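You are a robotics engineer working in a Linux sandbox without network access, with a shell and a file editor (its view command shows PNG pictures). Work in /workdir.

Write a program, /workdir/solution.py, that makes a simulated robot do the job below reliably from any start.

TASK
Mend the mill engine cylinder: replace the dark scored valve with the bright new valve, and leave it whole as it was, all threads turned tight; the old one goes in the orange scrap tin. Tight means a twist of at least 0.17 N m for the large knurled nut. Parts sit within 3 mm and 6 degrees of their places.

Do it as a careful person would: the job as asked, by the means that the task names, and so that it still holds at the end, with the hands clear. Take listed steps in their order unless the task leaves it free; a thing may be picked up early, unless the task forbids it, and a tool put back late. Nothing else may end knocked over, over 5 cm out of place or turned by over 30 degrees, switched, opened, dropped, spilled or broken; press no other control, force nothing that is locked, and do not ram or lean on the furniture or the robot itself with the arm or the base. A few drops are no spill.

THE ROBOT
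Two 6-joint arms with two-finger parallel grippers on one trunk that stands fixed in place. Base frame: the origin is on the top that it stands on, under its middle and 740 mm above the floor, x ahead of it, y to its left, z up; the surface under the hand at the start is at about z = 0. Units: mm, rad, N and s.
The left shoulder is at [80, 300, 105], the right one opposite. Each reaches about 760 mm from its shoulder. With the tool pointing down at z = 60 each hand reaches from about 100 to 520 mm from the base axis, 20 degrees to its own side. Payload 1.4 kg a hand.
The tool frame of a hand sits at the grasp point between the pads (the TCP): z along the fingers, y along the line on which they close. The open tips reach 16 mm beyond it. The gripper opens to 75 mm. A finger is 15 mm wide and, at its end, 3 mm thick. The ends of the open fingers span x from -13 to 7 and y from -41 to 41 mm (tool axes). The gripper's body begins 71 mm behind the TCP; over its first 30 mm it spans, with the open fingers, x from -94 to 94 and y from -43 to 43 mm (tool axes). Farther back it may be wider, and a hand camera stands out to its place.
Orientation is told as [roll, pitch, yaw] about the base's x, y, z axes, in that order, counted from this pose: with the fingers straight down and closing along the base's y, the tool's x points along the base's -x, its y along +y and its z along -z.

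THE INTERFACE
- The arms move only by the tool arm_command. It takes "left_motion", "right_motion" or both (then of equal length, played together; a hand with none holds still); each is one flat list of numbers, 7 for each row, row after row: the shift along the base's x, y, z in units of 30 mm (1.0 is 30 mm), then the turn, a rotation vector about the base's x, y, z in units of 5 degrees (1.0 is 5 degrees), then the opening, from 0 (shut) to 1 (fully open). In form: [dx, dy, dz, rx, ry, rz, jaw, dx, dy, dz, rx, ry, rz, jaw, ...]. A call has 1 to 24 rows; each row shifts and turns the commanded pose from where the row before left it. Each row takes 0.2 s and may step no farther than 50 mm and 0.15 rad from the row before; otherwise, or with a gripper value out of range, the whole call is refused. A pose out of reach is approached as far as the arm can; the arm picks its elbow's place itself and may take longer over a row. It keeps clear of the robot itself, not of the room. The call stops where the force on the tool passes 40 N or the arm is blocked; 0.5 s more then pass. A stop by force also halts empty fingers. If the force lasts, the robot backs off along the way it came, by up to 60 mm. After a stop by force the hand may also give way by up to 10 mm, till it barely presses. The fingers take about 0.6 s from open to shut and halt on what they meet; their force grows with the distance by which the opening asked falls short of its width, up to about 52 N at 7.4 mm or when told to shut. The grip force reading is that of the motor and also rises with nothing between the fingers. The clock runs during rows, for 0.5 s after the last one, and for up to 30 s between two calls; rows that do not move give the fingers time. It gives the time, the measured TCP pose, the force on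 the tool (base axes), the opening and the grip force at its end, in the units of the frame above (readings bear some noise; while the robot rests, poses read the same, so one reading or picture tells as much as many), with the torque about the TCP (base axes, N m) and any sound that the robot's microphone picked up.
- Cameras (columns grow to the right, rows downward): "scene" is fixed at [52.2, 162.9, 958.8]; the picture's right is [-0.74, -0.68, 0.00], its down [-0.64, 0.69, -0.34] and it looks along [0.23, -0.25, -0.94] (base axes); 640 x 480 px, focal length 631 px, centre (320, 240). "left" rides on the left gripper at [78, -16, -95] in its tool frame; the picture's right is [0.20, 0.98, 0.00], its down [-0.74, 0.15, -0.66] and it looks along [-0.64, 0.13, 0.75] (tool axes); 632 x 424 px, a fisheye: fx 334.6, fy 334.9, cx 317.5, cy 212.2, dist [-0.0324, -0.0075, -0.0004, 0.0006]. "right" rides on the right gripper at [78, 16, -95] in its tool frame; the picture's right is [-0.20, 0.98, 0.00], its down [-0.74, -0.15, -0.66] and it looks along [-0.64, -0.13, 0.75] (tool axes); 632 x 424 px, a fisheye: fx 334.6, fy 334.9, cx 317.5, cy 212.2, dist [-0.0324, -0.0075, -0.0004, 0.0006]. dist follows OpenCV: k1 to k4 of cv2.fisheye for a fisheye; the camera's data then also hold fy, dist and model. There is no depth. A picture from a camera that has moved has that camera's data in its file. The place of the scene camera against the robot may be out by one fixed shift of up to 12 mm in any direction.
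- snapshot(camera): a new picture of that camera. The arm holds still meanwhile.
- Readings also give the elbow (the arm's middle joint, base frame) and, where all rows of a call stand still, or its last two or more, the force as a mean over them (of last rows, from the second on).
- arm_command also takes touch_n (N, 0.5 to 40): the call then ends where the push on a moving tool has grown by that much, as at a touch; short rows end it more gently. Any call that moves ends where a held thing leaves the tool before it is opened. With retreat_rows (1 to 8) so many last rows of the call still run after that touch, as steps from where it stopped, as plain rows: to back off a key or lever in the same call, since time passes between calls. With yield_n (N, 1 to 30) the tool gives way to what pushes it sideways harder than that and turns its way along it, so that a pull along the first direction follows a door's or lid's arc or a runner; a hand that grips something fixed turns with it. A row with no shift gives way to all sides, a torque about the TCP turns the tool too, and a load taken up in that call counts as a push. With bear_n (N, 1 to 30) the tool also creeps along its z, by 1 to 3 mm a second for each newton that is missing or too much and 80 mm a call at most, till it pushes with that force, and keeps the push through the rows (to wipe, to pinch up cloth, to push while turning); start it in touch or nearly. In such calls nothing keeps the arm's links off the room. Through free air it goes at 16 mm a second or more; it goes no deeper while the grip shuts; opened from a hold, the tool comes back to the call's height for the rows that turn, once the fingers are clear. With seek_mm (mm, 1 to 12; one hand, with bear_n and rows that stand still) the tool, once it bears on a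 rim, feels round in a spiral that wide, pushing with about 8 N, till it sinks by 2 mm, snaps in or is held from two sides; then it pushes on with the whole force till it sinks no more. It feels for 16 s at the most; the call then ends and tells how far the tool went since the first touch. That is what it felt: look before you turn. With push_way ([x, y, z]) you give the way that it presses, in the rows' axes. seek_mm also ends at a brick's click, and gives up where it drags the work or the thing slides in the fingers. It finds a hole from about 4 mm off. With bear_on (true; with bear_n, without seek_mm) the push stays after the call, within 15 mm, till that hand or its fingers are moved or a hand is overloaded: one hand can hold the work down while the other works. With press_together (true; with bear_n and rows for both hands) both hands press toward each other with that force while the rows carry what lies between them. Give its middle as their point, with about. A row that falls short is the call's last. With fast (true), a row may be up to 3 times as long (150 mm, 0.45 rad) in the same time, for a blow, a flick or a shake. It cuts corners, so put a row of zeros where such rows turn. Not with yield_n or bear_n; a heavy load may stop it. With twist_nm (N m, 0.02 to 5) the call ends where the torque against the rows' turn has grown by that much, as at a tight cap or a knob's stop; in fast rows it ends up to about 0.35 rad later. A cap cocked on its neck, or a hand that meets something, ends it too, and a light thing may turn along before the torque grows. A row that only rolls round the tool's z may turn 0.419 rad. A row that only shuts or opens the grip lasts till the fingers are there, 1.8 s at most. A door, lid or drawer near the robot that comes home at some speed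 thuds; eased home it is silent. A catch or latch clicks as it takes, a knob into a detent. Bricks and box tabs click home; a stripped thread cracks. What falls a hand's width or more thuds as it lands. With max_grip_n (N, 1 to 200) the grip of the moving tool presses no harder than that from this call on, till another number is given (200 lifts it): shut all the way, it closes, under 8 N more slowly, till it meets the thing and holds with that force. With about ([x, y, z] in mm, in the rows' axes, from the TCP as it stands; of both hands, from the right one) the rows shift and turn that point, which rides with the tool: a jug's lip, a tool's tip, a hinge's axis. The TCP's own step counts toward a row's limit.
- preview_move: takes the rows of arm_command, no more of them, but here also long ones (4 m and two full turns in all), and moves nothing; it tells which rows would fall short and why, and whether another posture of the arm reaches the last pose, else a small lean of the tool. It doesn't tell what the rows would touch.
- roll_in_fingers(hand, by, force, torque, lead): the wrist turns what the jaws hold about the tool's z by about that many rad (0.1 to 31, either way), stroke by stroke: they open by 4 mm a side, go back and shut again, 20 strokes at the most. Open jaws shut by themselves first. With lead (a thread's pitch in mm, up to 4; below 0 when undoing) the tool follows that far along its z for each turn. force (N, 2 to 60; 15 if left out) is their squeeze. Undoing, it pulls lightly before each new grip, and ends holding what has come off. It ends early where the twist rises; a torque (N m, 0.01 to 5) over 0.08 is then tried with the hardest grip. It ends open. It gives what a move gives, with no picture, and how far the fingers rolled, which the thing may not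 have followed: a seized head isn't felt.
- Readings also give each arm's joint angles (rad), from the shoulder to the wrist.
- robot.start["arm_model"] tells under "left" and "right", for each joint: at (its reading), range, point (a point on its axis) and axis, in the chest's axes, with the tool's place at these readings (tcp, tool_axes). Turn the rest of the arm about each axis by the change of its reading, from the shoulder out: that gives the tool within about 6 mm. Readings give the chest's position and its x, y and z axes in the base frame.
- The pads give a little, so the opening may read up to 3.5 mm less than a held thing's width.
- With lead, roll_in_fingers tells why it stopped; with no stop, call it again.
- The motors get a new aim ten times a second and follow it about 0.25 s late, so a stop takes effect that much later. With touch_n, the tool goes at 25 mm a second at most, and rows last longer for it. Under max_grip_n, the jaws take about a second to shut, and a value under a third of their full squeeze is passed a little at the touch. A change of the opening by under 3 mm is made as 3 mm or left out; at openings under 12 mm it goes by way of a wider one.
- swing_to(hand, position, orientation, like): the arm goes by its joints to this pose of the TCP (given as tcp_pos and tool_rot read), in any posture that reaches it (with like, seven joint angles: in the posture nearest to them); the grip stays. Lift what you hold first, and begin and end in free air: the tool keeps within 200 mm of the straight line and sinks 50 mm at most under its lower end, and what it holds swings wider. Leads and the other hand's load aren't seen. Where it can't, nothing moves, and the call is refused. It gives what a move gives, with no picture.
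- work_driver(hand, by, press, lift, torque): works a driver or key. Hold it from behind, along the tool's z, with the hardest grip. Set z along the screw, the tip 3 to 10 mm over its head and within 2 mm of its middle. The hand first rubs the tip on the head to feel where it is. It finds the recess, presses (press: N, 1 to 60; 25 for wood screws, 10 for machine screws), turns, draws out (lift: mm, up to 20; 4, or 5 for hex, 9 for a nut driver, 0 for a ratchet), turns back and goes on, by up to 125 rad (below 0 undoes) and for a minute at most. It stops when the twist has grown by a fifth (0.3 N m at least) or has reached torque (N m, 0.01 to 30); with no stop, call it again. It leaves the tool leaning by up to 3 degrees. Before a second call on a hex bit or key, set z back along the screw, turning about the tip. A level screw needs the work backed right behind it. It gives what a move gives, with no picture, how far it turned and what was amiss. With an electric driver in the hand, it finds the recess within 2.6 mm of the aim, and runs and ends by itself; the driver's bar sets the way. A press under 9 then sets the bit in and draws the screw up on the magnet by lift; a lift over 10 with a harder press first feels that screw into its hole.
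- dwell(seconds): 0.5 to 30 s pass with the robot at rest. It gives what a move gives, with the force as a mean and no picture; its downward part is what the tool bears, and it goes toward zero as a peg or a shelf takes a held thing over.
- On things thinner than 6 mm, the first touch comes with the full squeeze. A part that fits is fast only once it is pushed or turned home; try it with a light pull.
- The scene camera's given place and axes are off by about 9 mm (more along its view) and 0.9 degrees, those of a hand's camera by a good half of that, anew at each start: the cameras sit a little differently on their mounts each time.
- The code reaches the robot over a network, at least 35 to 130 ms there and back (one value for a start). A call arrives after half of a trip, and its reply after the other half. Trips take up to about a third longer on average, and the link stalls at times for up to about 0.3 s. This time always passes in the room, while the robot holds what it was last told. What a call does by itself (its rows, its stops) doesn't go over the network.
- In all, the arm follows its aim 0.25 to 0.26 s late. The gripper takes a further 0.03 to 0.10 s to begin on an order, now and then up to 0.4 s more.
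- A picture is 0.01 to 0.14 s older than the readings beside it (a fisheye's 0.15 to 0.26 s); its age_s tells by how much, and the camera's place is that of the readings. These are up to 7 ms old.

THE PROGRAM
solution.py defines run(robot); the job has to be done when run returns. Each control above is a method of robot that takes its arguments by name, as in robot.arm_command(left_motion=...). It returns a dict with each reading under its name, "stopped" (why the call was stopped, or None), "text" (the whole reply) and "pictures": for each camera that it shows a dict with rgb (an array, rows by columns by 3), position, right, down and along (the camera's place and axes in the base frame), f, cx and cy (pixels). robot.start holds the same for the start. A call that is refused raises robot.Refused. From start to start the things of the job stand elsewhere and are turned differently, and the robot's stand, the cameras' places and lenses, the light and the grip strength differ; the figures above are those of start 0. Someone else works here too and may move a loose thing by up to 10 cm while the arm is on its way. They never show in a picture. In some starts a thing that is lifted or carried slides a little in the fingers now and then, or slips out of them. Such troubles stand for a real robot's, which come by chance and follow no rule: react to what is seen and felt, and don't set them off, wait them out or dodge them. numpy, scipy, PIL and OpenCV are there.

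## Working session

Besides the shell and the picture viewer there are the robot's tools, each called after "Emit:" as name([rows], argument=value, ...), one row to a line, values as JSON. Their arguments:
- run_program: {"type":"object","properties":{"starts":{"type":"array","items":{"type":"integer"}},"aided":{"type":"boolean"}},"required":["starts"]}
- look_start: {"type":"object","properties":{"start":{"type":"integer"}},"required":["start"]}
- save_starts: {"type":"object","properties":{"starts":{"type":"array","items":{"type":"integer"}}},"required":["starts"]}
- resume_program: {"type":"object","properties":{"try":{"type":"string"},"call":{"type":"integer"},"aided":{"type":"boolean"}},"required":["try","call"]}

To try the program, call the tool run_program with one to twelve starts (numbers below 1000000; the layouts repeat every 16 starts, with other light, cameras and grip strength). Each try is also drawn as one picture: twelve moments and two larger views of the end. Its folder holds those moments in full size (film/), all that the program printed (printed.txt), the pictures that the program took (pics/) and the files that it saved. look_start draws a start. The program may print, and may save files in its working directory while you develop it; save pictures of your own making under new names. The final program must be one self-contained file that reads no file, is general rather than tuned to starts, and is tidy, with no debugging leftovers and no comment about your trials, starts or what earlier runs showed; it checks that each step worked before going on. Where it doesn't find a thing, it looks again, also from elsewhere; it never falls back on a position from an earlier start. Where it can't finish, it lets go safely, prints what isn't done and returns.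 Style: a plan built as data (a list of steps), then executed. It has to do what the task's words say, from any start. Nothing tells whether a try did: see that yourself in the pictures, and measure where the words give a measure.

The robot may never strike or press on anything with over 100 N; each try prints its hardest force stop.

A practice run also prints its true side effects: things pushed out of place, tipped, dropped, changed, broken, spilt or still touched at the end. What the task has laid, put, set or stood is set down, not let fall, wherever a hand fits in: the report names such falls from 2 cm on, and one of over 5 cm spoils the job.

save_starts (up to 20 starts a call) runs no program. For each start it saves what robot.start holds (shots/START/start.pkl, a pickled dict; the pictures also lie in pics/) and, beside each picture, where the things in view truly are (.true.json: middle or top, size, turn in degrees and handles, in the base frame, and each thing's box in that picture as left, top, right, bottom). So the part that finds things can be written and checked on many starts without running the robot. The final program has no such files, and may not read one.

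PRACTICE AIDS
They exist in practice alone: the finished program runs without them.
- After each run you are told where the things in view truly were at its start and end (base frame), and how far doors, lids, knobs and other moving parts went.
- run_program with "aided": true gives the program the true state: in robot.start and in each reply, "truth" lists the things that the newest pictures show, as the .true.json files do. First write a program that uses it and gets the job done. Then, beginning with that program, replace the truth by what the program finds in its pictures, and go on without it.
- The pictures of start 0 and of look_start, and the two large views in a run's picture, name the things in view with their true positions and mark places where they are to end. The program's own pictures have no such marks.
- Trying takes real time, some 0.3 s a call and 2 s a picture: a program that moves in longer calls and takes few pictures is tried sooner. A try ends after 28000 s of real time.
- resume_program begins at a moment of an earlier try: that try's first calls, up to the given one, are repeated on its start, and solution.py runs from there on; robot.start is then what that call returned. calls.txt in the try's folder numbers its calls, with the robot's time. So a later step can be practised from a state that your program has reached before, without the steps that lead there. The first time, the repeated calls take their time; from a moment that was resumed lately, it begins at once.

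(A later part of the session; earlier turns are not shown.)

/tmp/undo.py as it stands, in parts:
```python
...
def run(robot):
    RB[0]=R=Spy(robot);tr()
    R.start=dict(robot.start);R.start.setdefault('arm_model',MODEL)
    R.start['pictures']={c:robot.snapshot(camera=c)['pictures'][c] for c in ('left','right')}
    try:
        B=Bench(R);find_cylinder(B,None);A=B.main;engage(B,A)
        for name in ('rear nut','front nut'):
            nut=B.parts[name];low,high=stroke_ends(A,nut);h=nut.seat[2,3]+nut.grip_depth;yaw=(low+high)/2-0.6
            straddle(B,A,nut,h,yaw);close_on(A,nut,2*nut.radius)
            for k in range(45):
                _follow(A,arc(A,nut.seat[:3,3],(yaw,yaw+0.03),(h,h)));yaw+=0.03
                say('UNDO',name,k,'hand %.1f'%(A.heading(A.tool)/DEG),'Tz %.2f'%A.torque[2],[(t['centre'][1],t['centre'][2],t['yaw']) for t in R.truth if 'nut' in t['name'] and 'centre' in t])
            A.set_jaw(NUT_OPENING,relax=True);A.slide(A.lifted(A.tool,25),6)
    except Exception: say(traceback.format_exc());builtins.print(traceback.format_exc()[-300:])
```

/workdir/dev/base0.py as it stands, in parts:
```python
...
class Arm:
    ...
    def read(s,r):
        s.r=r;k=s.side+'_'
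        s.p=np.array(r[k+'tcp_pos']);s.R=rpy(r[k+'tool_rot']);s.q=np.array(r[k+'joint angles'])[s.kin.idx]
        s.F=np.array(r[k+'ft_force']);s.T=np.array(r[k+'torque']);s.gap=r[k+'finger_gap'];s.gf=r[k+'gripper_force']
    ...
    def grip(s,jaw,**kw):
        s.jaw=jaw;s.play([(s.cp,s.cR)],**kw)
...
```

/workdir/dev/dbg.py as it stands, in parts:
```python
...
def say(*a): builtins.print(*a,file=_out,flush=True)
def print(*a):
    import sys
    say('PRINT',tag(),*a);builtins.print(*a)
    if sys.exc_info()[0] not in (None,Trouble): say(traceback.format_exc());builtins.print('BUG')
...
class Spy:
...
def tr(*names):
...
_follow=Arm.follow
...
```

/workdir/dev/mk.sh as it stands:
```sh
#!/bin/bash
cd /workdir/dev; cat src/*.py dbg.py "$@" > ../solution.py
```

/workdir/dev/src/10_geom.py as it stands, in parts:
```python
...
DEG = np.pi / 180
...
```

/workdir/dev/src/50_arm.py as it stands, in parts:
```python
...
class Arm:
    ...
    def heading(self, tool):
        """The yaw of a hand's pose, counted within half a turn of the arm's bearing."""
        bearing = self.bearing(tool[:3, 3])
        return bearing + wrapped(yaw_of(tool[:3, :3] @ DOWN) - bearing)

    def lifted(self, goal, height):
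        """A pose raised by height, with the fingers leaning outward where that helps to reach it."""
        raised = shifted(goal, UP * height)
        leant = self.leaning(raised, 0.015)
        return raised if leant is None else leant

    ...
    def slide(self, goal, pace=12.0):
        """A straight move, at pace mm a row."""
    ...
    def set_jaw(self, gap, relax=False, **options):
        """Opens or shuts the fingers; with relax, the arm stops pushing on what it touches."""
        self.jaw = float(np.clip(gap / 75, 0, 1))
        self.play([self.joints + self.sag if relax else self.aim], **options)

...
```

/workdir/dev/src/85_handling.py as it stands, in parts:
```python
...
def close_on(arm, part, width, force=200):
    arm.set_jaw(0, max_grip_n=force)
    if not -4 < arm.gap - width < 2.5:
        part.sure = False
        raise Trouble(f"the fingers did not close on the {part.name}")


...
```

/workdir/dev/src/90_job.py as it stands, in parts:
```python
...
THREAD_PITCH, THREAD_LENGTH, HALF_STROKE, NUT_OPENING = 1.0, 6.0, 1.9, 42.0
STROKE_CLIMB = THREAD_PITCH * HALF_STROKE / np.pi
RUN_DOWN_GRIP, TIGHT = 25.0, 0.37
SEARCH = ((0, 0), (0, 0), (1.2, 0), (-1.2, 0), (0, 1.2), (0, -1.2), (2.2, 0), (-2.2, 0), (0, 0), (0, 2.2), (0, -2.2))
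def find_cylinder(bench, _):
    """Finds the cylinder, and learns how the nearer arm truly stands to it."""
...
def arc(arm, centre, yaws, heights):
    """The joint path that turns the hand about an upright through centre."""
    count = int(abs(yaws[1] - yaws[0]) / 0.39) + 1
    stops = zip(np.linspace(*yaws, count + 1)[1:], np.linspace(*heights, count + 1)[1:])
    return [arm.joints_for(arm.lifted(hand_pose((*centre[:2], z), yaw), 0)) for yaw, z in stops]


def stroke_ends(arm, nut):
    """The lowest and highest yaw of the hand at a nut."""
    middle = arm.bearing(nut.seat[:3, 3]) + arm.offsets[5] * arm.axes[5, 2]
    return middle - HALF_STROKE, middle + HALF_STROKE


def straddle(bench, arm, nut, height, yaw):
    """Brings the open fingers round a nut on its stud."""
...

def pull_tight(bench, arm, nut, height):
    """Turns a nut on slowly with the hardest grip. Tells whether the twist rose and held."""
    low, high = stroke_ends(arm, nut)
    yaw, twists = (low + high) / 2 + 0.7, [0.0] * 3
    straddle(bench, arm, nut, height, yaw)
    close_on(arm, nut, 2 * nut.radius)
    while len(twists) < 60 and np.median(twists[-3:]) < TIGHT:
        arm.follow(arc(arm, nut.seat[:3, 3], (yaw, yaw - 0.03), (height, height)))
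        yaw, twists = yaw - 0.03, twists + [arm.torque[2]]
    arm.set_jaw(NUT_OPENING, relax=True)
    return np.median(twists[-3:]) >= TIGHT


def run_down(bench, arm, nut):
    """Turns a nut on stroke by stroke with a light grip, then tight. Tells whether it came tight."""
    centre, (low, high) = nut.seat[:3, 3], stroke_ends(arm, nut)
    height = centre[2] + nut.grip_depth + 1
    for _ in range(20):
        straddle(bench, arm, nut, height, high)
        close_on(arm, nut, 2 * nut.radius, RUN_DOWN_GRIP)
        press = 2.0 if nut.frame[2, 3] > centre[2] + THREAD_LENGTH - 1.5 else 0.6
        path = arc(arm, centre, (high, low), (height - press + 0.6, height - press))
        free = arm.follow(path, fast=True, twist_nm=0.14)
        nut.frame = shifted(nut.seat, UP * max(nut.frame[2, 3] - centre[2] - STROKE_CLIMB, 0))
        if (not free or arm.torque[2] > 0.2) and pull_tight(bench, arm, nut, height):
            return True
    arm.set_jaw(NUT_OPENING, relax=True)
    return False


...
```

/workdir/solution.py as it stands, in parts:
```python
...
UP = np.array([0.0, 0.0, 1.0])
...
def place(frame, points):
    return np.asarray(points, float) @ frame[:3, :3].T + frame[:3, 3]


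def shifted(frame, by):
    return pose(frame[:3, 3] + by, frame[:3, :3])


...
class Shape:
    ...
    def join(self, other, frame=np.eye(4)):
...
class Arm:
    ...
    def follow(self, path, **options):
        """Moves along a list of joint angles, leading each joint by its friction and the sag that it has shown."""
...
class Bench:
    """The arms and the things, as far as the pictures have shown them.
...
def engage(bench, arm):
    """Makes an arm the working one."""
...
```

```bash
cd /workdir/dev; python - <<'E'
s=open('/tmp/undo.py').read()
a=s.index("        for name in");b=s.index("    except Exception")
s=s[:a]+'''        for name,way,count in (('rear nut',1,22),('front nut',-1,85)):
            nut=B.parts[name];low,high=stroke_ends(A,nut);h=nut.seat[2,3]+nut.grip_depth;yaw=(low+high)/2-(0.6 if way>0 else -1.3)
            straddle(B,A,nut,h,yaw);close_on(A,nut,2*nut.radius)
            for k in range(count):
                _follow(A,arc(A,nut.seat[:3,3],(yaw,yaw+0.03*way),(h,h)));yaw+=0.03*way
                say('UNDO',name,k,'hand %.1f'%(A.heading(A.tool)/DEG),'Tz %.2f'%A.torque[2],[(t['centre'][1],t['centre'][2],t['yaw']) for t in R.truth if 'nut' in t['name'] and 'centre' in t])
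            A.set_jaw(NUT_OPENING,relax=True);A.slide(A.lifted(A.tool,25),6)
'''+s[b:]
open('/tmp/over.py','w').write(s)
E
./mk.sh /tmp/over.py; head -3 ../runs/031_start322/calls.txt
```

```text
1 0.1 s snapshot
2 3.4 s arm_command
3 4.2 s arm_command
```

Emit:
resume_program(try="031_start322", call=2, aided=true)

```text
start 322: the program ran to its end; ended at 147 s after 152 calls; force stops 0; side effects: none; picture: runs/035_start322/film.png
truly, at the start (base frame, mm): bright new valve middle [234.0, -60.0, 21.0], turned -56.0 degrees; blue valve chest middle [290.0, 75.0, 92.0], turned -90.0 degrees; bright chest plate middle [290.0, 75.0, 107.0], turned -90.0 degrees; large knurled nut middle [290.0, 104.0, 118.0], turned -90.0 degrees; large knurled nut middle [290.0, 46.0, 118.0], turned -90.0 degrees; orange scrap tin top [365.0, -125.0, 16.0], turned -90.0 degrees; orange scrap tin middle [365.0, -125.0, 23.0], turned -90.0 degrees; valve repair board middle [345.0, 75.0, 6.0], turned -90.0 degrees; blue mill cylinder middle [290.0, 75.0, 68.0], turned -90.0 degrees; yellow duster middle [329.0, 556.0, 13.0], its own corners [[216.0, 480.0, 1.0], [433.0, 486.0, 1.0], [429.0, 641.0, 1.0], [228.0, 640.0, 1.0]], 40% lying open; valve leaflet middle [609.0, 77.0, 133.0], turned -90.0 degrees
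truly, at the end (base frame, mm): bright new valve middle [234.0, -60.0, 21.0], turned -56.0 degrees; blue valve chest middle [290.0, 75.0, 92.0], turned -90.0 degrees; bright chest plate middle [290.0, 75.0, 107.0], turned -90.0 degrees; large knurled nut middle [290.0, 104.0, 119.0], turned -53.0 degrees; large knurled nut middle [290.0, 46.0, 118.0], turned -131.0 degrees; orange scrap tin top [365.0, -125.0, 16.0], turned -90.0 degrees; blue mill cylinder middle [290.0, 75.0, 68.0], turned -90.0 degrees; valve repair board middle [345.0, 75.0, 6.0], turned -90.0 degrees; orange scrap tin middle [365.0, -125.0, 23.0], turned -90.0 degrees; valve leaflet middle [609.0, 77.0, 133.0], turned -90.0 degrees
```

```bash
cd /workdir; cp dev/old/final_031.py solution.py; python - <<'E'
import re,glob,numpy as np,ast
r='035_start322'
L=[l for l in open(f'runs/{r}/log.txt') if l.startswith('UNDO')]
for i,name in enumerate(('rear','front')):
    D=np.array([(float(l.split()[5]),float(l.split()[7]),ast.literal_eval(l[l.index('['):])[i][2]) for l in L if l.split()[1]==name])
    print(name,' '.join('%.0f/%d:%.2f'%(h,y,t) for h,t,y in D))
E
grep '!#' runs/035_start322/log.txt | head; grep close_on runs/035_start322/log.txt
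```

```text
rear 18/-89:-0.05 19/-88:-0.06 22/-86:-0.10 24/-84:-0.09 26/-82:-0.04 27/-80:-0.05 29/-78:-0.03 31/-76:-0.05 32/-75:-0.07 34/-73:-0.09 36/-72:-0.02 38/-70:-0.03 40/-68:-0.02 41/-66:-0.07 43/-65:-0.06 44/-63:-0.08 46/-61:-0.05 48/-59:-0.06 50/-58:0.00 52/-56:-0.02 53/-54:0.00 55/-52:-0.05
front 117/-91:0.11 116/-92:0.10 114/-94:0.14 112/-96:0.20 111/-97:0.14 109/-99:0.19 107/-101:0.23 106/-102:0.22 104/-104:0.25 103/-105:0.25 101/-107:0.28 99/-109:0.25 97/-110:0.25 95/-112:0.27 94/-113:0.35 92/-115:0.47 91/-116:0.35 89/-118:0.37 88/-118:0.43 85/-118:0.41 83/-119:0.38 82/-119:0.28 80/-119:0.38 78/-119:0.23 76/-119:0.25 74/-119:0.28 73/-119:0.40 72/-120:0.35 70/-120:0.43 69/-121:0.46 67/-122:0.50 65/-123:0.52 64/-124:0.59 62/-124:0.63 61/-124:0.47 58/-125:0.49 56/-125:0.38 54/-125:0.39 52/-125:0.27 50/-125:0.25 48/-126:0.26 47/-126:0.22 45/-126:0.20 43/-126:0.23 42/-126:0.34 41/-126:0.37 39/-126:0.39 38/-126:0.46 36/-127:0.42 34/-127:0.41 32/-127:0.51 30/-127:0.39 29/-127:0.33 26/-127:0.28 24/-127:0.25 23/-128:0.28 22/-128:0.29 20/-128:0.36 18/-128:0.37 17/-128:0.49 16/-128:0.50 14/-129:0.49 13/-129:0.56 10/-129:0.49 8/-129:0.50 6/-129:0.43 5/-130:0.32 3/-130:0.27 0/-130:0.28 -2/-130:0.15 -3/-130:0.20 -6/-130:0.26 -6/-130:0.32 -8/-130:0.35 -9/-130:0.37 -10/-130:0.39 -12/-130:0.46 -14/-131:0.47 -16/-131:0.40 -17/-131:0.37 -20/-131:0.38 -22/-131:0.31 -23/-131:0.36 -26/-131:0.31 -27/-131:0.28
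    close_on #27 t=39 l p[-28.4  -0.9 129.5] z[ 0.1 -0.2] yaw17 F[-0. -0. -1.] Tz0.00 gap23.5/60 TRUE nut[-29,0,118]/0/0 nut[29,0,118]/0/0
    close_on #63 t=72 l p[ 29.8  -0.6 130.6] z[0.  0.1] yaw118 F[ 1. -1.  1.] Tz0.01 gap23.2/60 TRUE nut[-29,0,119]/38/0 nut[29,0,118]/0/0
```

```bash
cd /workdir/dev; python - <<'E'
p='src/90_job.py';s=open(p).read()
a=s.index('def pull_tight');b=s.index('def run_down')
s=s[:a]+'''def twist_up(arm, nut, height, twist, by):
    """Turns the gripped nut on in small steps, by an angle at the most. Tells whether the twist read rose to twist."""
    twists = [0.0, 0.0]
    for yaws in itertools.pairwise(arm.heading(arm.tool) - np.arange(0, by, 0.03)):
        arm.follow(arc(arm, nut.seat[:3, 3], yaws, (height, height)))
        twists.append(arm.torque[2])
        if np.median(twists[-3:]) >= twist:
            return True
    return False


def pull_tight(bench, arm, nut, height):
    """Turns a nut on slowly with the hardest grip. Tells whether it came tight.

    Friction makes the twist read too high, so the hand turns on from TIGHT till the pads slip or it reads FIRM.
    """
    straddle(bench, arm, nut, height, np.mean(stroke_ends(arm, nut)) + 0.9)
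    close_on(arm, nut, 2 * nut.radius)
    tight = twist_up(arm, nut, height, TIGHT, 1.75)
    if tight:
        twist_up(arm, nut, height, FIRM, 0.7)
    arm.set_jaw(NUT_OPENING, relax=True)
    return tight


'''+s[b:]
s=s.replace("RUN_DOWN_GRIP, TIGHT = 25.0, 0.37","RUN_DOWN_GRIP, TIGHT, FIRM = 25.0, 0.37, 0.55")
open(p,'w').write(s)
open('/tmp/retight.py','w').write('''
def nuts(): return {round(place(RB[0].W,t['centre'])[0]/29):t['yaw'] for t in RB[0].truth if 'nut' in t['name'] and 'centre' in t}
_tu=twist_up
def twist_up(A,nut,h,tw,by):
    n=RB[0].n;r=_tu(A,nut,h,tw,by);say('RES',nut.name[:5].strip(),tw,r,RB[0].n-n,nuts().get(round(nut.seat[0,3]/29)),'grip',A.grip_force,'F',A.force.round());return r
def run(robot):
    RB[0]=R=Spy(robot);tr();rng=np.random.default_rng()
    try:
        B=Bench(R);find_cylinder(B,None);A=B.main;engage(B,A)
        for name in ('rear nut','front nut'):
            nut=B.parts[name];low,high=stroke_ends(A,nut);h=nut.seat[2,3]+nut.grip_depth
            for rep in range(3):
                straddle(B,A,nut,h,low);close_on(A,nut,2*nut.radius)
                A.follow(arc(A,nut.seat[:3,3],(low,low+rng.uniform(1.8,3.8)),(h,h+0.5)),fast=True)
                A.set_jaw(NUT_OPENING,relax=True);nut.frame=shifted(nut.seat,UP*0.4);say('RES loose',nuts())
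                say('DONE',run_down(B,A,nut),nuts())
            A.slide(A.lifted(A.tool,25),6)
    except Exception: say(traceback.format_exc());builtins.print(traceback.format_exc()[-300:])
''')
E
./mk.sh /tmp/retight.py; python -m py_compile ../solution.py; awk 'length>120' src/90_job.py
```

```text
(no output)
```

Emit:
run_program(starts=[404,7229,413,90011,90015,320,321,334,90007,409], aided=true)

```text
start 404: the program ran to its end; ended at 384 s after 427 calls; force stops 0; side effects: none; picture: runs/036_start404/film.png
truly, at the start (base frame, mm): bright new valve middle [187.0, -82.0, 9.0], turned -33.0 degrees; blue valve chest middle [290.0, 75.0, 92.0], turned -90.0 degrees; bright chest plate middle [290.0, 75.0, 107.0], turned -90.0 degrees; large knurled nut middle [290.0, 104.0, 118.0], turned -90.0 degrees; large knurled nut middle [290.0, 46.0, 118.0], turned -90.0 degrees; orange scrap tin top [361.0, -89.0, 16.0], turned -62.0 degrees; orange scrap tin middle [361.0, -89.0, 23.0], turned -62.0 degrees; valve repair board middle [345.0, 75.0, 6.0], turned -90.0 degrees; blue mill cylinder middle [290.0, 75.0, 68.0], turned -90.0 degrees; valve leaflet middle [621.0, 149.0, 133.0], turned -91.0 degrees; yellow duster middle [329.0, 556.0, 13.0], its own corners [[216.0, 480.0, 1.0], [433.0, 486.0, 1.0], [429.0, 641.0, 1.0], [228.0, 640.0, 1.0]], 40% lying open
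truly, at the end (base frame, mm): bright new valve middle [187.0, -82.0, 9.0], turned -33.0 degrees; blue valve chest middle [290.0, 76.0, 92.0], turned -91.0 degrees; bright chest plate middle [290.0, 76.0, 107.0], turned -91.0 degrees; large knurled nut middle [291.0, 105.0, 118.0], turned -126.0 degrees; large knurled nut middle [290.0, 47.0, 118.0], turned -129.0 degrees; orange scrap tin top [361.0, -88.0, 16.0], turned -62.0 degrees; blue mill cylinder middle [290.0, 76.0, 68.0], turned -91.0 degrees; valve repair board middle [345.0, 76.0, 6.0], turned -90.0 degrees; orange scrap tin middle [361.0, -88.0, 23.0], turned -62.0 degrees; valve leaflet middle [621.0, 149.0, 133.0], turned -91.0 degrees

start 7229: the program ran to its end; ended at 390 s after 431 calls; force stops 0; side effects: none; picture: runs/036_start7229/film.png
truly, at the start (base frame, mm): bright new valve middle [293.0, -31.0, 21.0], turned 78.0 degrees; blue valve chest middle [290.0, 75.0, 92.0], turned -90.0 degrees; bright chest plate middle [290.0, 75.0, 107.0], turned -90.0 degrees; large knurled nut middle [290.0, 104.0, 118.0], turned -90.0 degrees; large knurled nut middle [290.0, 46.0, 118.0], turned -90.0 degrees; orange scrap tin top [365.0, -125.0, 16.0], turned -90.0 degrees; orange scrap tin middle [365.0, -125.0, 23.0], turned -90.0 degrees; valve repair board middle [345.0, 75.0, 6.0], turned -90.0 degrees; blue mill cylinder middle [290.0, 75.0, 68.0], turned -90.0 degrees; yellow duster middle [329.0, 556.0, 13.0], its own corners [[216.0, 480.0, 1.0], [433.0, 486.0, 1.0], [429.0, 641.0, 1.0], [228.0, 640.0, 1.0]], 40% lying open; valve leaflet middle [621.0, 96.0, 133.0], turned -91.0 degrees
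truly, at the end (base frame, mm): bright new valve middle [293.0, -30.0, 21.0], turned 77.0 degrees; blue valve chest middle [290.0, 76.0, 92.0], turned -91.0 degrees; bright chest plate middle [290.0, 76.0, 107.0], turned -91.0 degrees; large knurled nut middle [291.0, 105.0, 118.0], turned -126.0 degrees; large knurled nut middle [290.0, 47.0, 118.0], turned -129.0 degrees; orange scrap tin top [365.0, -124.0, 16.0], turned -90.0 degrees; blue mill cylinder middle [290.0, 76.0, 68.0], turned -91.0 degrees; valve repair board middle [345.0, 76.0, 6.0], turned -90.0 degrees; orange scrap tin middle [365.0, -124.0, 23.0], turned -90.0 degrees; valve leaflet middle [621.0, 96.0, 133.0], turned -91.0 degrees

start 413: the program ran to its end; ended at 380 s after 428 calls; force stops 0; side effects: none; picture: runs/036_start413/film.png
truly, at the start (base frame, mm): bright new valve middle [293.0, -31.0, 21.0], turned 78.0 degrees; blue valve chest middle [290.0, 75.0, 92.0], turned -90.0 degrees; bright chest plate middle [290.0, 75.0, 107.0], turned -90.0 degrees; large knurled nut middle [290.0, 104.0, 118.0], turned -90.0 degrees; large knurled nut middle [290.0, 46.0, 118.0], turned -90.0 degrees; orange scrap tin top [365.0, -125.0, 16.0], turned -90.0 degrees; orange scrap tin middle [365.0, -125.0, 23.0], turned -90.0 degrees; valve repair board middle [345.0, 75.0, 6.0], turned -90.0 degrees; blue mill cylinder middle [290.0, 75.0, 68.0], turned -90.0 degrees; yellow duster middle [329.0, 556.0, 13.0], its own corners [[216.0, 480.0, 1.0], [433.0, 486.0, 1.0], [429.0, 641.0, 1.0], [228.0, 640.0, 1.0]], 40% lying open; valve leaflet middle [621.0, 96.0, 133.0], turned -91.0 degrees
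truly, at the end (base frame, mm): bright new valve middle [293.0, -30.0, 21.0], turned 77.0 degrees; blue valve chest middle [290.0, 76.0, 92.0], turned -91.0 degrees; bright chest plate middle [290.0, 76.0, 107.0], turned -91.0 degrees; large knurled nut middle [291.0, 105.0, 118.0], turned -123.0 degrees; large knurled nut middle [290.0, 47.0, 118.0], turned -124.0 degrees; orange scrap tin top [365.0, -124.0, 16.0], turned -90.0 degrees; blue mill cylinder middle [290.0, 76.0, 68.0], turned -91.0 degrees; valve repair board middle [345.0, 76.0, 6.0], turned -90.0 degrees; orange scrap tin middle [365.0, -124.0, 23.0], turned -90.0 degrees; valve leaflet middle [621.0, 96.0, 133.0], turned -91.0 degrees

start 90011: the program ran to its end; ended at 374 s after 440 calls; force stops 0; side effects: none; picture: runs/036_start90011/film.png
truly, at the start (base frame, mm): bright new valve middle [130.0, -130.0, 21.0], turned -99.0 degrees; blue valve chest middle [190.0, 25.0, 92.0], turned -90.0 degrees; bright chest plate middle [190.0, 25.0, 107.0], turned -90.0 degrees; large knurled nut middle [190.0, 54.0, 118.0], turned -90.0 degrees; large knurled nut middle [190.0, -4.0, 118.0], turned -90.0 degrees; orange scrap tin top [265.0, -175.0, 16.0], turned -90.0 degrees; orange scrap tin middle [265.0, -175.0, 23.0], turned -90.0 degrees; valve leaflet middle [512.0, 64.0, 133.0], turned -87.0 degrees; yellow duster middle [229.0, 506.0, 13.0], its own corners [[116.0, 430.0, 1.0], [333.0, 436.0, 1.0], [329.0, 591.0, 1.0], [128.0, 590.0, 1.0]], 40% lying open; valve repair board middle [245.0, 25.0, 6.0], turned -90.0 degrees; blue mill cylinder middle [190.0, 25.0, 68.0], turned -90.0 degrees
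truly, at the end (base frame, mm): bright new valve middle [130.0, -129.0, 21.0], turned -100.0 degrees; blue valve chest middle [190.0, 26.0, 92.0], turned -91.0 degrees; bright chest plate middle [190.0, 26.0, 107.0], turned -91.0 degrees; large knurled nut middle [191.0, 55.0, 118.0], turned -122.0 degrees; large knurled nut middle [190.0, -3.0, 118.0], turned -125.0 degrees; orange scrap tin top [265.0, -175.0, 16.0], turned -90.0 degrees; blue mill cylinder middle [190.0, 26.0, 68.0], turned -91.0 degrees; valve repair board middle [245.0, 26.0, 6.0], turned -90.0 degrees; orange scrap tin middle [265.0, -175.0, 23.0], turned -90.0 degrees; valve leaflet middle [512.0, 64.0, 133.0], turned -87.0 degrees

start 90015: the program ran to its end; ended at 414 s after 428 calls; force stops 0; side effects: none; picture: runs/036_start90015/film.png
truly, at the start (base frame, mm): bright new valve middle [129.0, 16.0, 9.0], turned -61.0 degrees; blue valve chest middle [240.0, 175.0, 92.0], turned -90.0 degrees; bright chest plate middle [240.0, 175.0, 107.0], turned -90.0 degrees; large knurled nut middle [240.0, 204.0, 118.0], turned -90.0 degrees; large knurled nut middle [240.0, 146.0, 118.0], turned -90.0 degrees; orange scrap tin top [315.0, -25.0, 16.0], turned -90.0 degrees; valve leaflet middle [554.0, 300.0, 133.0], turned -88.0 degrees; valve repair board middle [295.0, 175.0, 6.0], turned -90.0 degrees; blue mill cylinder middle [240.0, 175.0, 68.0], turned -90.0 degrees; orange scrap tin middle [315.0, -25.0, 23.0], turned -90.0 degrees; yellow duster middle [279.0, 656.0, 13.0], its own corners [[166.0, 580.0, 1.0], [383.0, 586.0, 1.0], [379.0, 741.0, 1.0], [178.0, 740.0, 1.0]], 40% lying open
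truly, at the end (base frame, mm): bright new valve middle [129.0, 16.0, 9.0], turned -61.0 degrees; blue valve chest middle [240.0, 176.0, 92.0], turned -91.0 degrees; bright chest plate middle [240.0, 176.0, 107.0], turned -91.0 degrees; large knurled nut middle [240.0, 205.0, 118.0], turned -126.0 degrees; large knurled nut middle [240.0, 147.0, 118.0], turned -128.0 degrees; orange scrap tin top [314.0, -24.0, 16.0], turned -90.0 degrees; blue mill cylinder middle [240.0, 176.0, 68.0], turned -91.0 degrees; valve repair board middle [295.0, 176.0, 6.0], turned -90.0 degrees; orange scrap tin middle [314.0, -24.0, 23.0], turned -90.0 degrees; valve leaflet middle [554.0, 300.0, 133.0], turned -88.0 degrees

start 320: the program ran to its end; ended at 433 s after 453 calls; force stops 0; side effects: none; picture: runs/036_start320/film.png
truly, at the start (base frame, mm): bright new valve middle [236.0, -209.0, 21.0], turned 66.0 degrees; blue valve chest middle [240.0, 25.0, 92.0], turned -90.0 degrees; bright chest plate middle [240.0, 25.0, 107.0], turned -90.0 degrees; large knurled nut middle [240.0, 54.0, 118.0], turned -90.0 degrees; large knurled nut middle [240.0, -4.0, 118.0], turned -90.0 degrees; orange scrap tin top [315.0, -175.0, 16.0], turned -90.0 degrees; orange scrap tin middle [315.0, -175.0, 23.0], turned -90.0 degrees; yellow duster middle [279.0, 506.0, 13.0], its own corners [[166.0, 430.0, 1.0], [383.0, 436.0, 1.0], [379.0, 591.0, 1.0], [178.0, 590.0, 1.0]], 40% lying open; valve leaflet middle [565.0, 66.0, 133.0], turned -85.0 degrees; valve repair board middle [295.0, 25.0, 6.0], turned -90.0 degrees; blue mill cylinder middle [240.0, 25.0, 68.0], turned -90.0 degrees
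truly, at the end (base frame, mm): bright new valve middle [236.0, -208.0, 21.0], turned 66.0 degrees; blue valve chest middle [241.0, 26.0, 92.0], turned -91.0 degrees; bright chest plate middle [241.0, 26.0, 107.0], turned -91.0 degrees; large knurled nut middle [241.0, 55.0, 118.0], turned -126.0 degrees; large knurled nut middle [240.0, -3.0, 118.0], turned -127.0 degrees; orange scrap tin top [315.0, -174.0, 16.0], turned -90.0 degrees; blue mill cylinder middle [241.0, 26.0, 68.0], turned -91.0 degrees; valve repair board middle [295.0, 26.0, 6.0], turned -90.0 degrees; orange scrap tin middle [315.0, -174.0, 23.0], turned -90.0 degrees; valve leaflet middle [565.0, 66.0, 133.0], turned -85.0 degrees

start 321: the program ran to its end; ended at 361 s after 409 calls; force stops 0; side effects: none; picture: runs/036_start321/film.png
truly, at the start (base frame, mm): bright new valve middle [191.0, -72.0, 21.0], turned -36.0 degrees; blue valve chest middle [240.0, 125.0, 92.0], turned -90.0 degrees; bright chest plate middle [240.0, 125.0, 107.0], turned -90.0 degrees; large knurled nut middle [240.0, 154.0, 118.0], turned -90.0 degrees; large knurled nut middle [240.0, 96.0, 118.0], turned -90.0 degrees; orange scrap tin top [315.0, -75.0, 16.0], turned -90.0 degrees; valve repair board middle [295.0, 125.0, 6.0], turned -90.0 degrees; valve leaflet middle [556.0, 118.0, 133.0], turned -88.0 degrees; blue mill cylinder middle [240.0, 125.0, 68.0], turned -90.0 degrees; orange scrap tin middle [315.0, -75.0, 23.0], turned -90.0 degrees; yellow duster middle [279.0, 606.0, 13.0], its own corners [[166.0, 530.0, 1.0], [383.0, 536.0, 1.0], [379.0, 691.0, 1.0], [178.0, 690.0, 1.0]], 40% lying open
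truly, at the end (base frame, mm): bright new valve middle [191.0, -71.0, 21.0], turned -36.0 degrees; blue valve chest middle [240.0, 126.0, 92.0], turned -91.0 degrees; bright chest plate middle [240.0, 126.0, 107.0], turned -91.0 degrees; large knurled nut middle [241.0, 155.0, 118.0], turned -126.0 degrees; large knurled nut middle [240.0, 97.0, 118.0], turned -129.0 degrees; orange scrap tin top [315.0, -75.0, 16.0], turned -90.0 degrees; blue mill cylinder middle [240.0, 126.0, 68.0], turned -91.0 degrees; valve repair board middle [295.0, 125.0, 6.0], turned -90.0 degrees; orange scrap tin middle [315.0, -75.0, 23.0], turned -90.0 degrees; valve leaflet middle [556.0, 118.0, 133.0], turned -88.0 degrees

start 334: the program ran to its end; ended at 389 s after 438 calls; force stops 0; side effects: none; picture: runs/036_start334/film.png
truly, at the start (base frame, mm): bright new valve middle [228.0, -97.0, 21.0], turned 62.0 degrees; blue valve chest middle [290.0, 125.0, 92.0], turned -90.0 degrees; bright chest plate middle [290.0, 125.0, 107.0], turned -90.0 degrees; large knurled nut middle [290.0, 154.0, 118.0], turned -90.0 degrees; large knurled nut middle [290.0, 96.0, 118.0], turned -90.0 degrees; orange scrap tin top [356.0, -26.0, 16.0], turned -3.0 degrees; valve repair board middle [345.0, 125.0, 6.0], turned -90.0 degrees; blue mill cylinder middle [290.0, 125.0, 68.0], turned -90.0 degrees; valve leaflet middle [610.0, 139.0, 133.0], turned -88.0 degrees; orange scrap tin middle [356.0, -26.0, 23.0], turned -3.0 degrees; yellow duster middle [329.0, 606.0, 13.0], its own corners [[216.0, 530.0, 1.0], [433.0, 536.0, 1.0], [429.0, 691.0, 1.0], [228.0, 690.0, 1.0]], 40% lying open
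truly, at the end (base frame, mm): bright new valve middle [228.0, -96.0, 21.0], turned 62.0 degrees; blue valve chest middle [290.0, 126.0, 92.0], turned -91.0 degrees; bright chest plate middle [290.0, 126.0, 107.0], turned -91.0 degrees; large knurled nut middle [291.0, 155.0, 118.0], turned -125.0 degrees; large knurled nut middle [290.0, 97.0, 118.0], turned -129.0 degrees; orange scrap tin top [356.0, -25.0, 16.0], turned -3.0 degrees; blue mill cylinder middle [290.0, 126.0, 68.0], turned -91.0 degrees; valve repair board middle [345.0, 126.0, 6.0], turned -90.0 degrees; orange scrap tin middle [356.0, -25.0, 23.0], turned -3.0 degrees; valve leaflet middle [610.0, 139.0, 133.0], turned -88.0 degrees

start 90007: the program ran to its end; ended at 382 s after 404 calls; force stops 0; side effects: none; picture: runs/036_start90007/film.png
truly, at the start (base frame, mm): bright new valve middle [181.0, -44.0, 9.0], turned 11.0 degrees; blue valve chest middle [290.0, 75.0, 92.0], turned -90.0 degrees; bright chest plate middle [290.0, 75.0, 107.0], turned -90.0 degrees; large knurled nut middle [290.0, 104.0, 118.0], turned -90.0 degrees; large knurled nut middle [290.0, 46.0, 118.0], turned -90.0 degrees; orange scrap tin top [365.0, -125.0, 16.0], turned -90.0 degrees; orange scrap tin middle [365.0, -125.0, 23.0], turned -90.0 degrees; valve repair board middle [345.0, 75.0, 6.0], turned -90.0 degrees; blue mill cylinder middle [290.0, 75.0, 68.0], turned -90.0 degrees; yellow duster middle [329.0, 556.0, 13.0], its own corners [[216.0, 480.0, 1.0], [433.0, 486.0, 1.0], [429.0, 641.0, 1.0], [228.0, 640.0, 1.0]], 40% lying open; valve leaflet middle [615.0, 51.0, 133.0], turned -86.0 degrees
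truly, at the end (base frame, mm): bright new valve middle [181.0, -44.0, 9.0], turned 11.0 degrees; blue valve chest middle [290.0, 76.0, 92.0], turned -91.0 degrees; bright chest plate middle [290.0, 76.0, 107.0], turned -91.0 degrees; large knurled nut middle [291.0, 105.0, 118.0], turned -127.0 degrees; large knurled nut middle [290.0, 47.0, 118.0], turned -130.0 degrees; orange scrap tin top [365.0, -124.0, 16.0], turned -90.0 degrees; blue mill cylinder middle [290.0, 76.0, 68.0], turned -91.0 degrees; valve repair board middle [345.0, 76.0, 6.0], turned -90.0 degrees; orange scrap tin middle [365.0, -124.0, 23.0], turned -90.0 degrees; valve leaflet middle [615.0, 51.0, 133.0], turned -86.0 degrees

start 409: the program ran to its end; ended at 401 s after 441 calls; force stops 0; side effects: none; picture: runs/036_start409/film.png
truly, at the start (base frame, mm): bright new valve middle [208.0, -19.0, 15.0], turned -138.0 degrees; blue valve chest middle [290.0, 75.0, 92.0], turned -90.0 degrees; bright chest plate middle [290.0, 75.0, 107.0], turned -90.0 degrees; large knurled nut middle [290.0, 104.0, 118.0], turned -90.0 degrees; large knurled nut middle [290.0, 46.0, 118.0], turned -90.0 degrees; orange scrap tin top [357.0, -78.0, 16.0], turned 170.0 degrees; orange scrap tin middle [357.0, -78.0, 23.0], turned 170.0 degrees; valve repair board middle [345.0, 75.0, 6.0], turned -90.0 degrees; blue mill cylinder middle [290.0, 75.0, 68.0], turned -90.0 degrees; yellow duster middle [329.0, 556.0, 13.0], its own corners [[216.0, 480.0, 1.0], [433.0, 486.0, 1.0], [429.0, 641.0, 1.0], [228.0, 640.0, 1.0]], 40% lying open; valve leaflet middle [617.0, 80.0, 133.0], turned -91.0 degrees
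truly, at the end (base frame, mm): bright new valve middle [206.0, -19.0, 14.0], turned -138.0 degrees; blue valve chest middle [290.0, 76.0, 92.0], turned -91.0 degrees; bright chest plate middle [290.0, 76.0, 107.0], turned -91.0 degrees; large knurled nut middle [291.0, 105.0, 118.0], turned -126.0 degrees; large knurled nut middle [290.0, 47.0, 118.0], turned -128.0 degrees; orange scrap tin top [357.0, -77.0, 16.0], turned 170.0 degrees; blue mill cylinder middle [290.0, 76.0, 68.0], turned -91.0 degrees; valve repair board middle [345.0, 76.0, 6.0], turned -90.0 degrees; orange scrap tin middle [357.0, -77.0, 23.0], turned 170.0 degrees; valve leaflet middle [617.0, 80.0, 133.0], turned -91.0 degrees
```

```bash
cd /workdir; cat dev/src/*.py > solution.py; python - <<'E'
import glob,numpy as np
A=[];Bq=[];Dn=[]
for f in sorted(glob.glob('runs/036_*/log.txt')):
    out=[]
    for l in open(f):
        w=l.split()
        if l.startswith('RES') and w[1]!='loose':
            out.append('%s%s:%s(%s)'%('|' if w[2]=='0.37' else '',w[3][0],w[5],w[4]))
            if w[2]=='0.37' and w[3]=='True' and w[5]!='None': A.append(float(w[5]))
            if w[2]=='0.55' and w[5]!='None': Bq.append(float(w[5]))
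            g=w[7]
        if '!#' in l and 'twist' not in l and 'torque' not in l: print(l[:160])
    print(f[14:-8],'grip',g,' '.join(out))
print('at TIGHT',np.sort(A));print('at end',np.sort(Bq))
E
grep -h '!#' runs/036_*/log.txt | sed 's/!#[0-9]*//; s/[0-9.]\+/N/g' | sort | uniq -c | sort -rn | head
```

```text
320 grip 52.3 |T:-118.0(13) F:-123.0(23) |T:-119.0(13) F:-124.0(23) |T:-119.0(24) F:-125.0(23) |T:-121.0(22) F:-128.0(23) |T:-121.0(22) F:-129.0(23) |T:-118.0(20) T:-127.0(22)
321 grip 53.2 |T:-120.0(11) F:-125.0(23) |T:-119.0(21) F:-127.0(23) |T:-119.0(10) F:-126.0(23) |T:-122.0(17) F:-129.0(23) |T:-119.0(15) F:-129.0(23) |T:-119.0(15) F:-129.0(23)
334 grip 58.3 |T:-119.0(26) F:-126.0(23) |T:-120.0(17) F:-125.0(23) |T:-116.0(12) F:-125.0(23) |T:-120.0(10) F:-128.0(23) |T:-118.0(20) F:-129.0(23) |T:-122.0(23) F:-129.0(23)
404 grip 58.2 |T:-115.0(18) F:-126.0(23) |T:-115.0(17) F:-126.0(23) |T:-111.0(7) F:-125.0(23) |T:-117.0(14) F:-128.0(23) |T:-117.0(13) F:-129.0(23) |T:-121.0(17) F:-129.0(23)
409 grip 55.0 |T:-117.0(19) F:-123.0(23) |T:-117.0(19) F:-125.0(23) |T:-119.0(20) F:-125.0(23) |T:-119.0(16) F:-127.0(23) |T:-121.0(19) F:-128.0(23) |T:-119.0(15) F:-127.0(23)
413 grip 51.1 |T:-114.0(14) F:-122.0(23) |T:-119.0(19) F:-123.0(23) |T:-117.0(17) F:-123.0(23) |T:-118.0(13) F:-125.0(23) |T:-115.0(9) F:-125.0(23) |T:-116.0(25) F:-124.0(23)
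7229 grip 51.0 |T:-118.0(32) F:-125.0(23) |T:-119.0(17) T:-121.0(4) |T:-118.0(20) F:-125.0(23) |T:-119.0(13) F:-129.0(23) |T:-121.0(28) F:-128.0(23) |T:-119.0(12) F:-129.0(23)
90007 grip 58.9 |T:-117.0(19) F:-126.0(23) |T:-116.0(18) F:-126.0(23) |T:-115.0(16) F:-126.0(23) |T:-120.0(16) T:-126.0(6) |T:-121.0(16) F:-130.0(23) |T:-121.0(16) F:-130.0(23)
90011 grip 52.2 |T:-117.0(19) F:-122.0(23) |T:-112.0(16) F:-121.0(23) |T:-114.0(18) F:-122.0(23) |T:-118.0(16) F:-124.0(23) |T:-119.0(18) F:-125.0(23) |T:-120.0(19) F:-125.0(23)
90015 grip 49.7 |T:-117.0(16) F:-124.0(23) |T:-116.0(17) F:-124.0(23) |T:-118.0(27) F:-126.0(23) |T:-118.0(20) F:-128.0(23) |T:-120.0(11) F:-127.0(23) |T:-119.0(21) F:-128.0(23)
at TIGHT [-122. -122. -121. -121. -121. -121. -121. -121. -121. -120. -120. -120.
 -120. -120. -120. -119. -119. -119. -119. -119. -119. -119. -119. -119.
 -119. -119. -119. -119. -119. -119. -119. -118. -118. -118. -118. -118.
 -118. -118. -118. -118. -117. -117. -117. -117. -117. -117. -117. -117.
 -116. -116. -116. -116. -115. -115. -115. -115. -114. -114. -112. -111.]
at end [-130. -130. -129. -129. -129. -129. -129. -129. -129. -129. -129. -129.
 -128. -128. -128. -128. -128. -128. -128. -127. -127. -127. -127. -127.
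 -126. -126. -126. -126. -126. -126. -126. -126. -126. -125. -125. -125.
 -125. -125. -125. -125. -125. -125. -125. -125. -125. -125. -124. -124.
 -124. -124. -124. -123. -123. -123. -123. -122. -122. -122. -121. -121.]
     60     stopped in row N (left hand): the torque grew by the amount asked; the commanded pose is now the measured one ['stopped in row N (left hand): the torque grew by the amount asked; the commanded pose is now the measured one']
```

```bash
cd /workdir; python - <<'E'
p='dev/src/90_job.py';s=open(p).read()
s=s.replace("    Friction makes the twist read too high, so the hand turns on from TIGHT till the pads slip or it reads FIRM.\n","    Friction makes the twist read too high, so past TIGHT the hand turns some way farther, unless it reads FIRM.\n")
open(p,'w').write(s)
E
cat dev/src/*.py > solution.py; python -m py_compile solution.py; rm -rf __pycache__; awk 'length>120' solution.py | wc -l; diff dev/old/final_031.py solution.py; cp solution.py dev/old/final_037.py; md5sum solution.py; grep -nE "open\(|truth|pickle" solution.py
```

```text
0
1695c1695
< RUN_DOWN_GRIP, TIGHT = 25.0, 0.37
---
> RUN_DOWN_GRIP, TIGHT, FIRM = 25.0, 0.37, 0.55
1938a1939,1949
> def twist_up(arm, nut, height, twist, by):
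>     """Turns the gripped nut on in small steps, by an angle at the most. Tells whether the twist read rose to twist."""
>     twists = [0.0, 0.0]
>     for yaws in itertools.pairwise(arm.heading(arm.tool) - np.arange(0, by, 0.03)):
>         arm.follow(arc(arm, nut.seat[:3, 3], yaws, (height, height)))
>         twists.append(arm.torque[2])
>         if np.median(twists[-3:]) >= twist:
>             return True
>     return False
> 
> 
1940,1943c1951,1955
<     """Turns a nut on slowly with the hardest grip. Tells whether the twist rose and held."""
<     low, high = stroke_ends(arm, nut)
<     yaw, twists = (low + high) / 2 + 0.7, [0.0] * 3
<     straddle(bench, arm, nut, height, yaw)
---
>     """Turns a nut on slowly with the hardest grip. Tells whether it came tight.
> 
>     Friction makes the twist read too high, so past TIGHT the hand turns some way farther, unless it reads FIRM.
>     """
>     straddle(bench, arm, nut, height, np.mean(stroke_ends(arm, nut)) + 0.9)
1945,1947c1957,1959
<     while len(twists) < 60 and np.median(twists[-3:]) < TIGHT:
<         arm.follow(arc(arm, nut.seat[:3, 3], (yaw, yaw - 0.03), (height, height)))
<         yaw, twists = yaw - 0.03, twists + [arm.torque[2]]
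---
>     tight = twist_up(arm, nut, height, TIGHT, 1.75)
>     if tight:
>         twist_up(arm, nut, height, FIRM, 0.7)
1949c1961
<     return np.median(twists[-3:]) >= TIGHT
---
>     return tight
77589a16da5296b9854aae599271991c  solution.py
```

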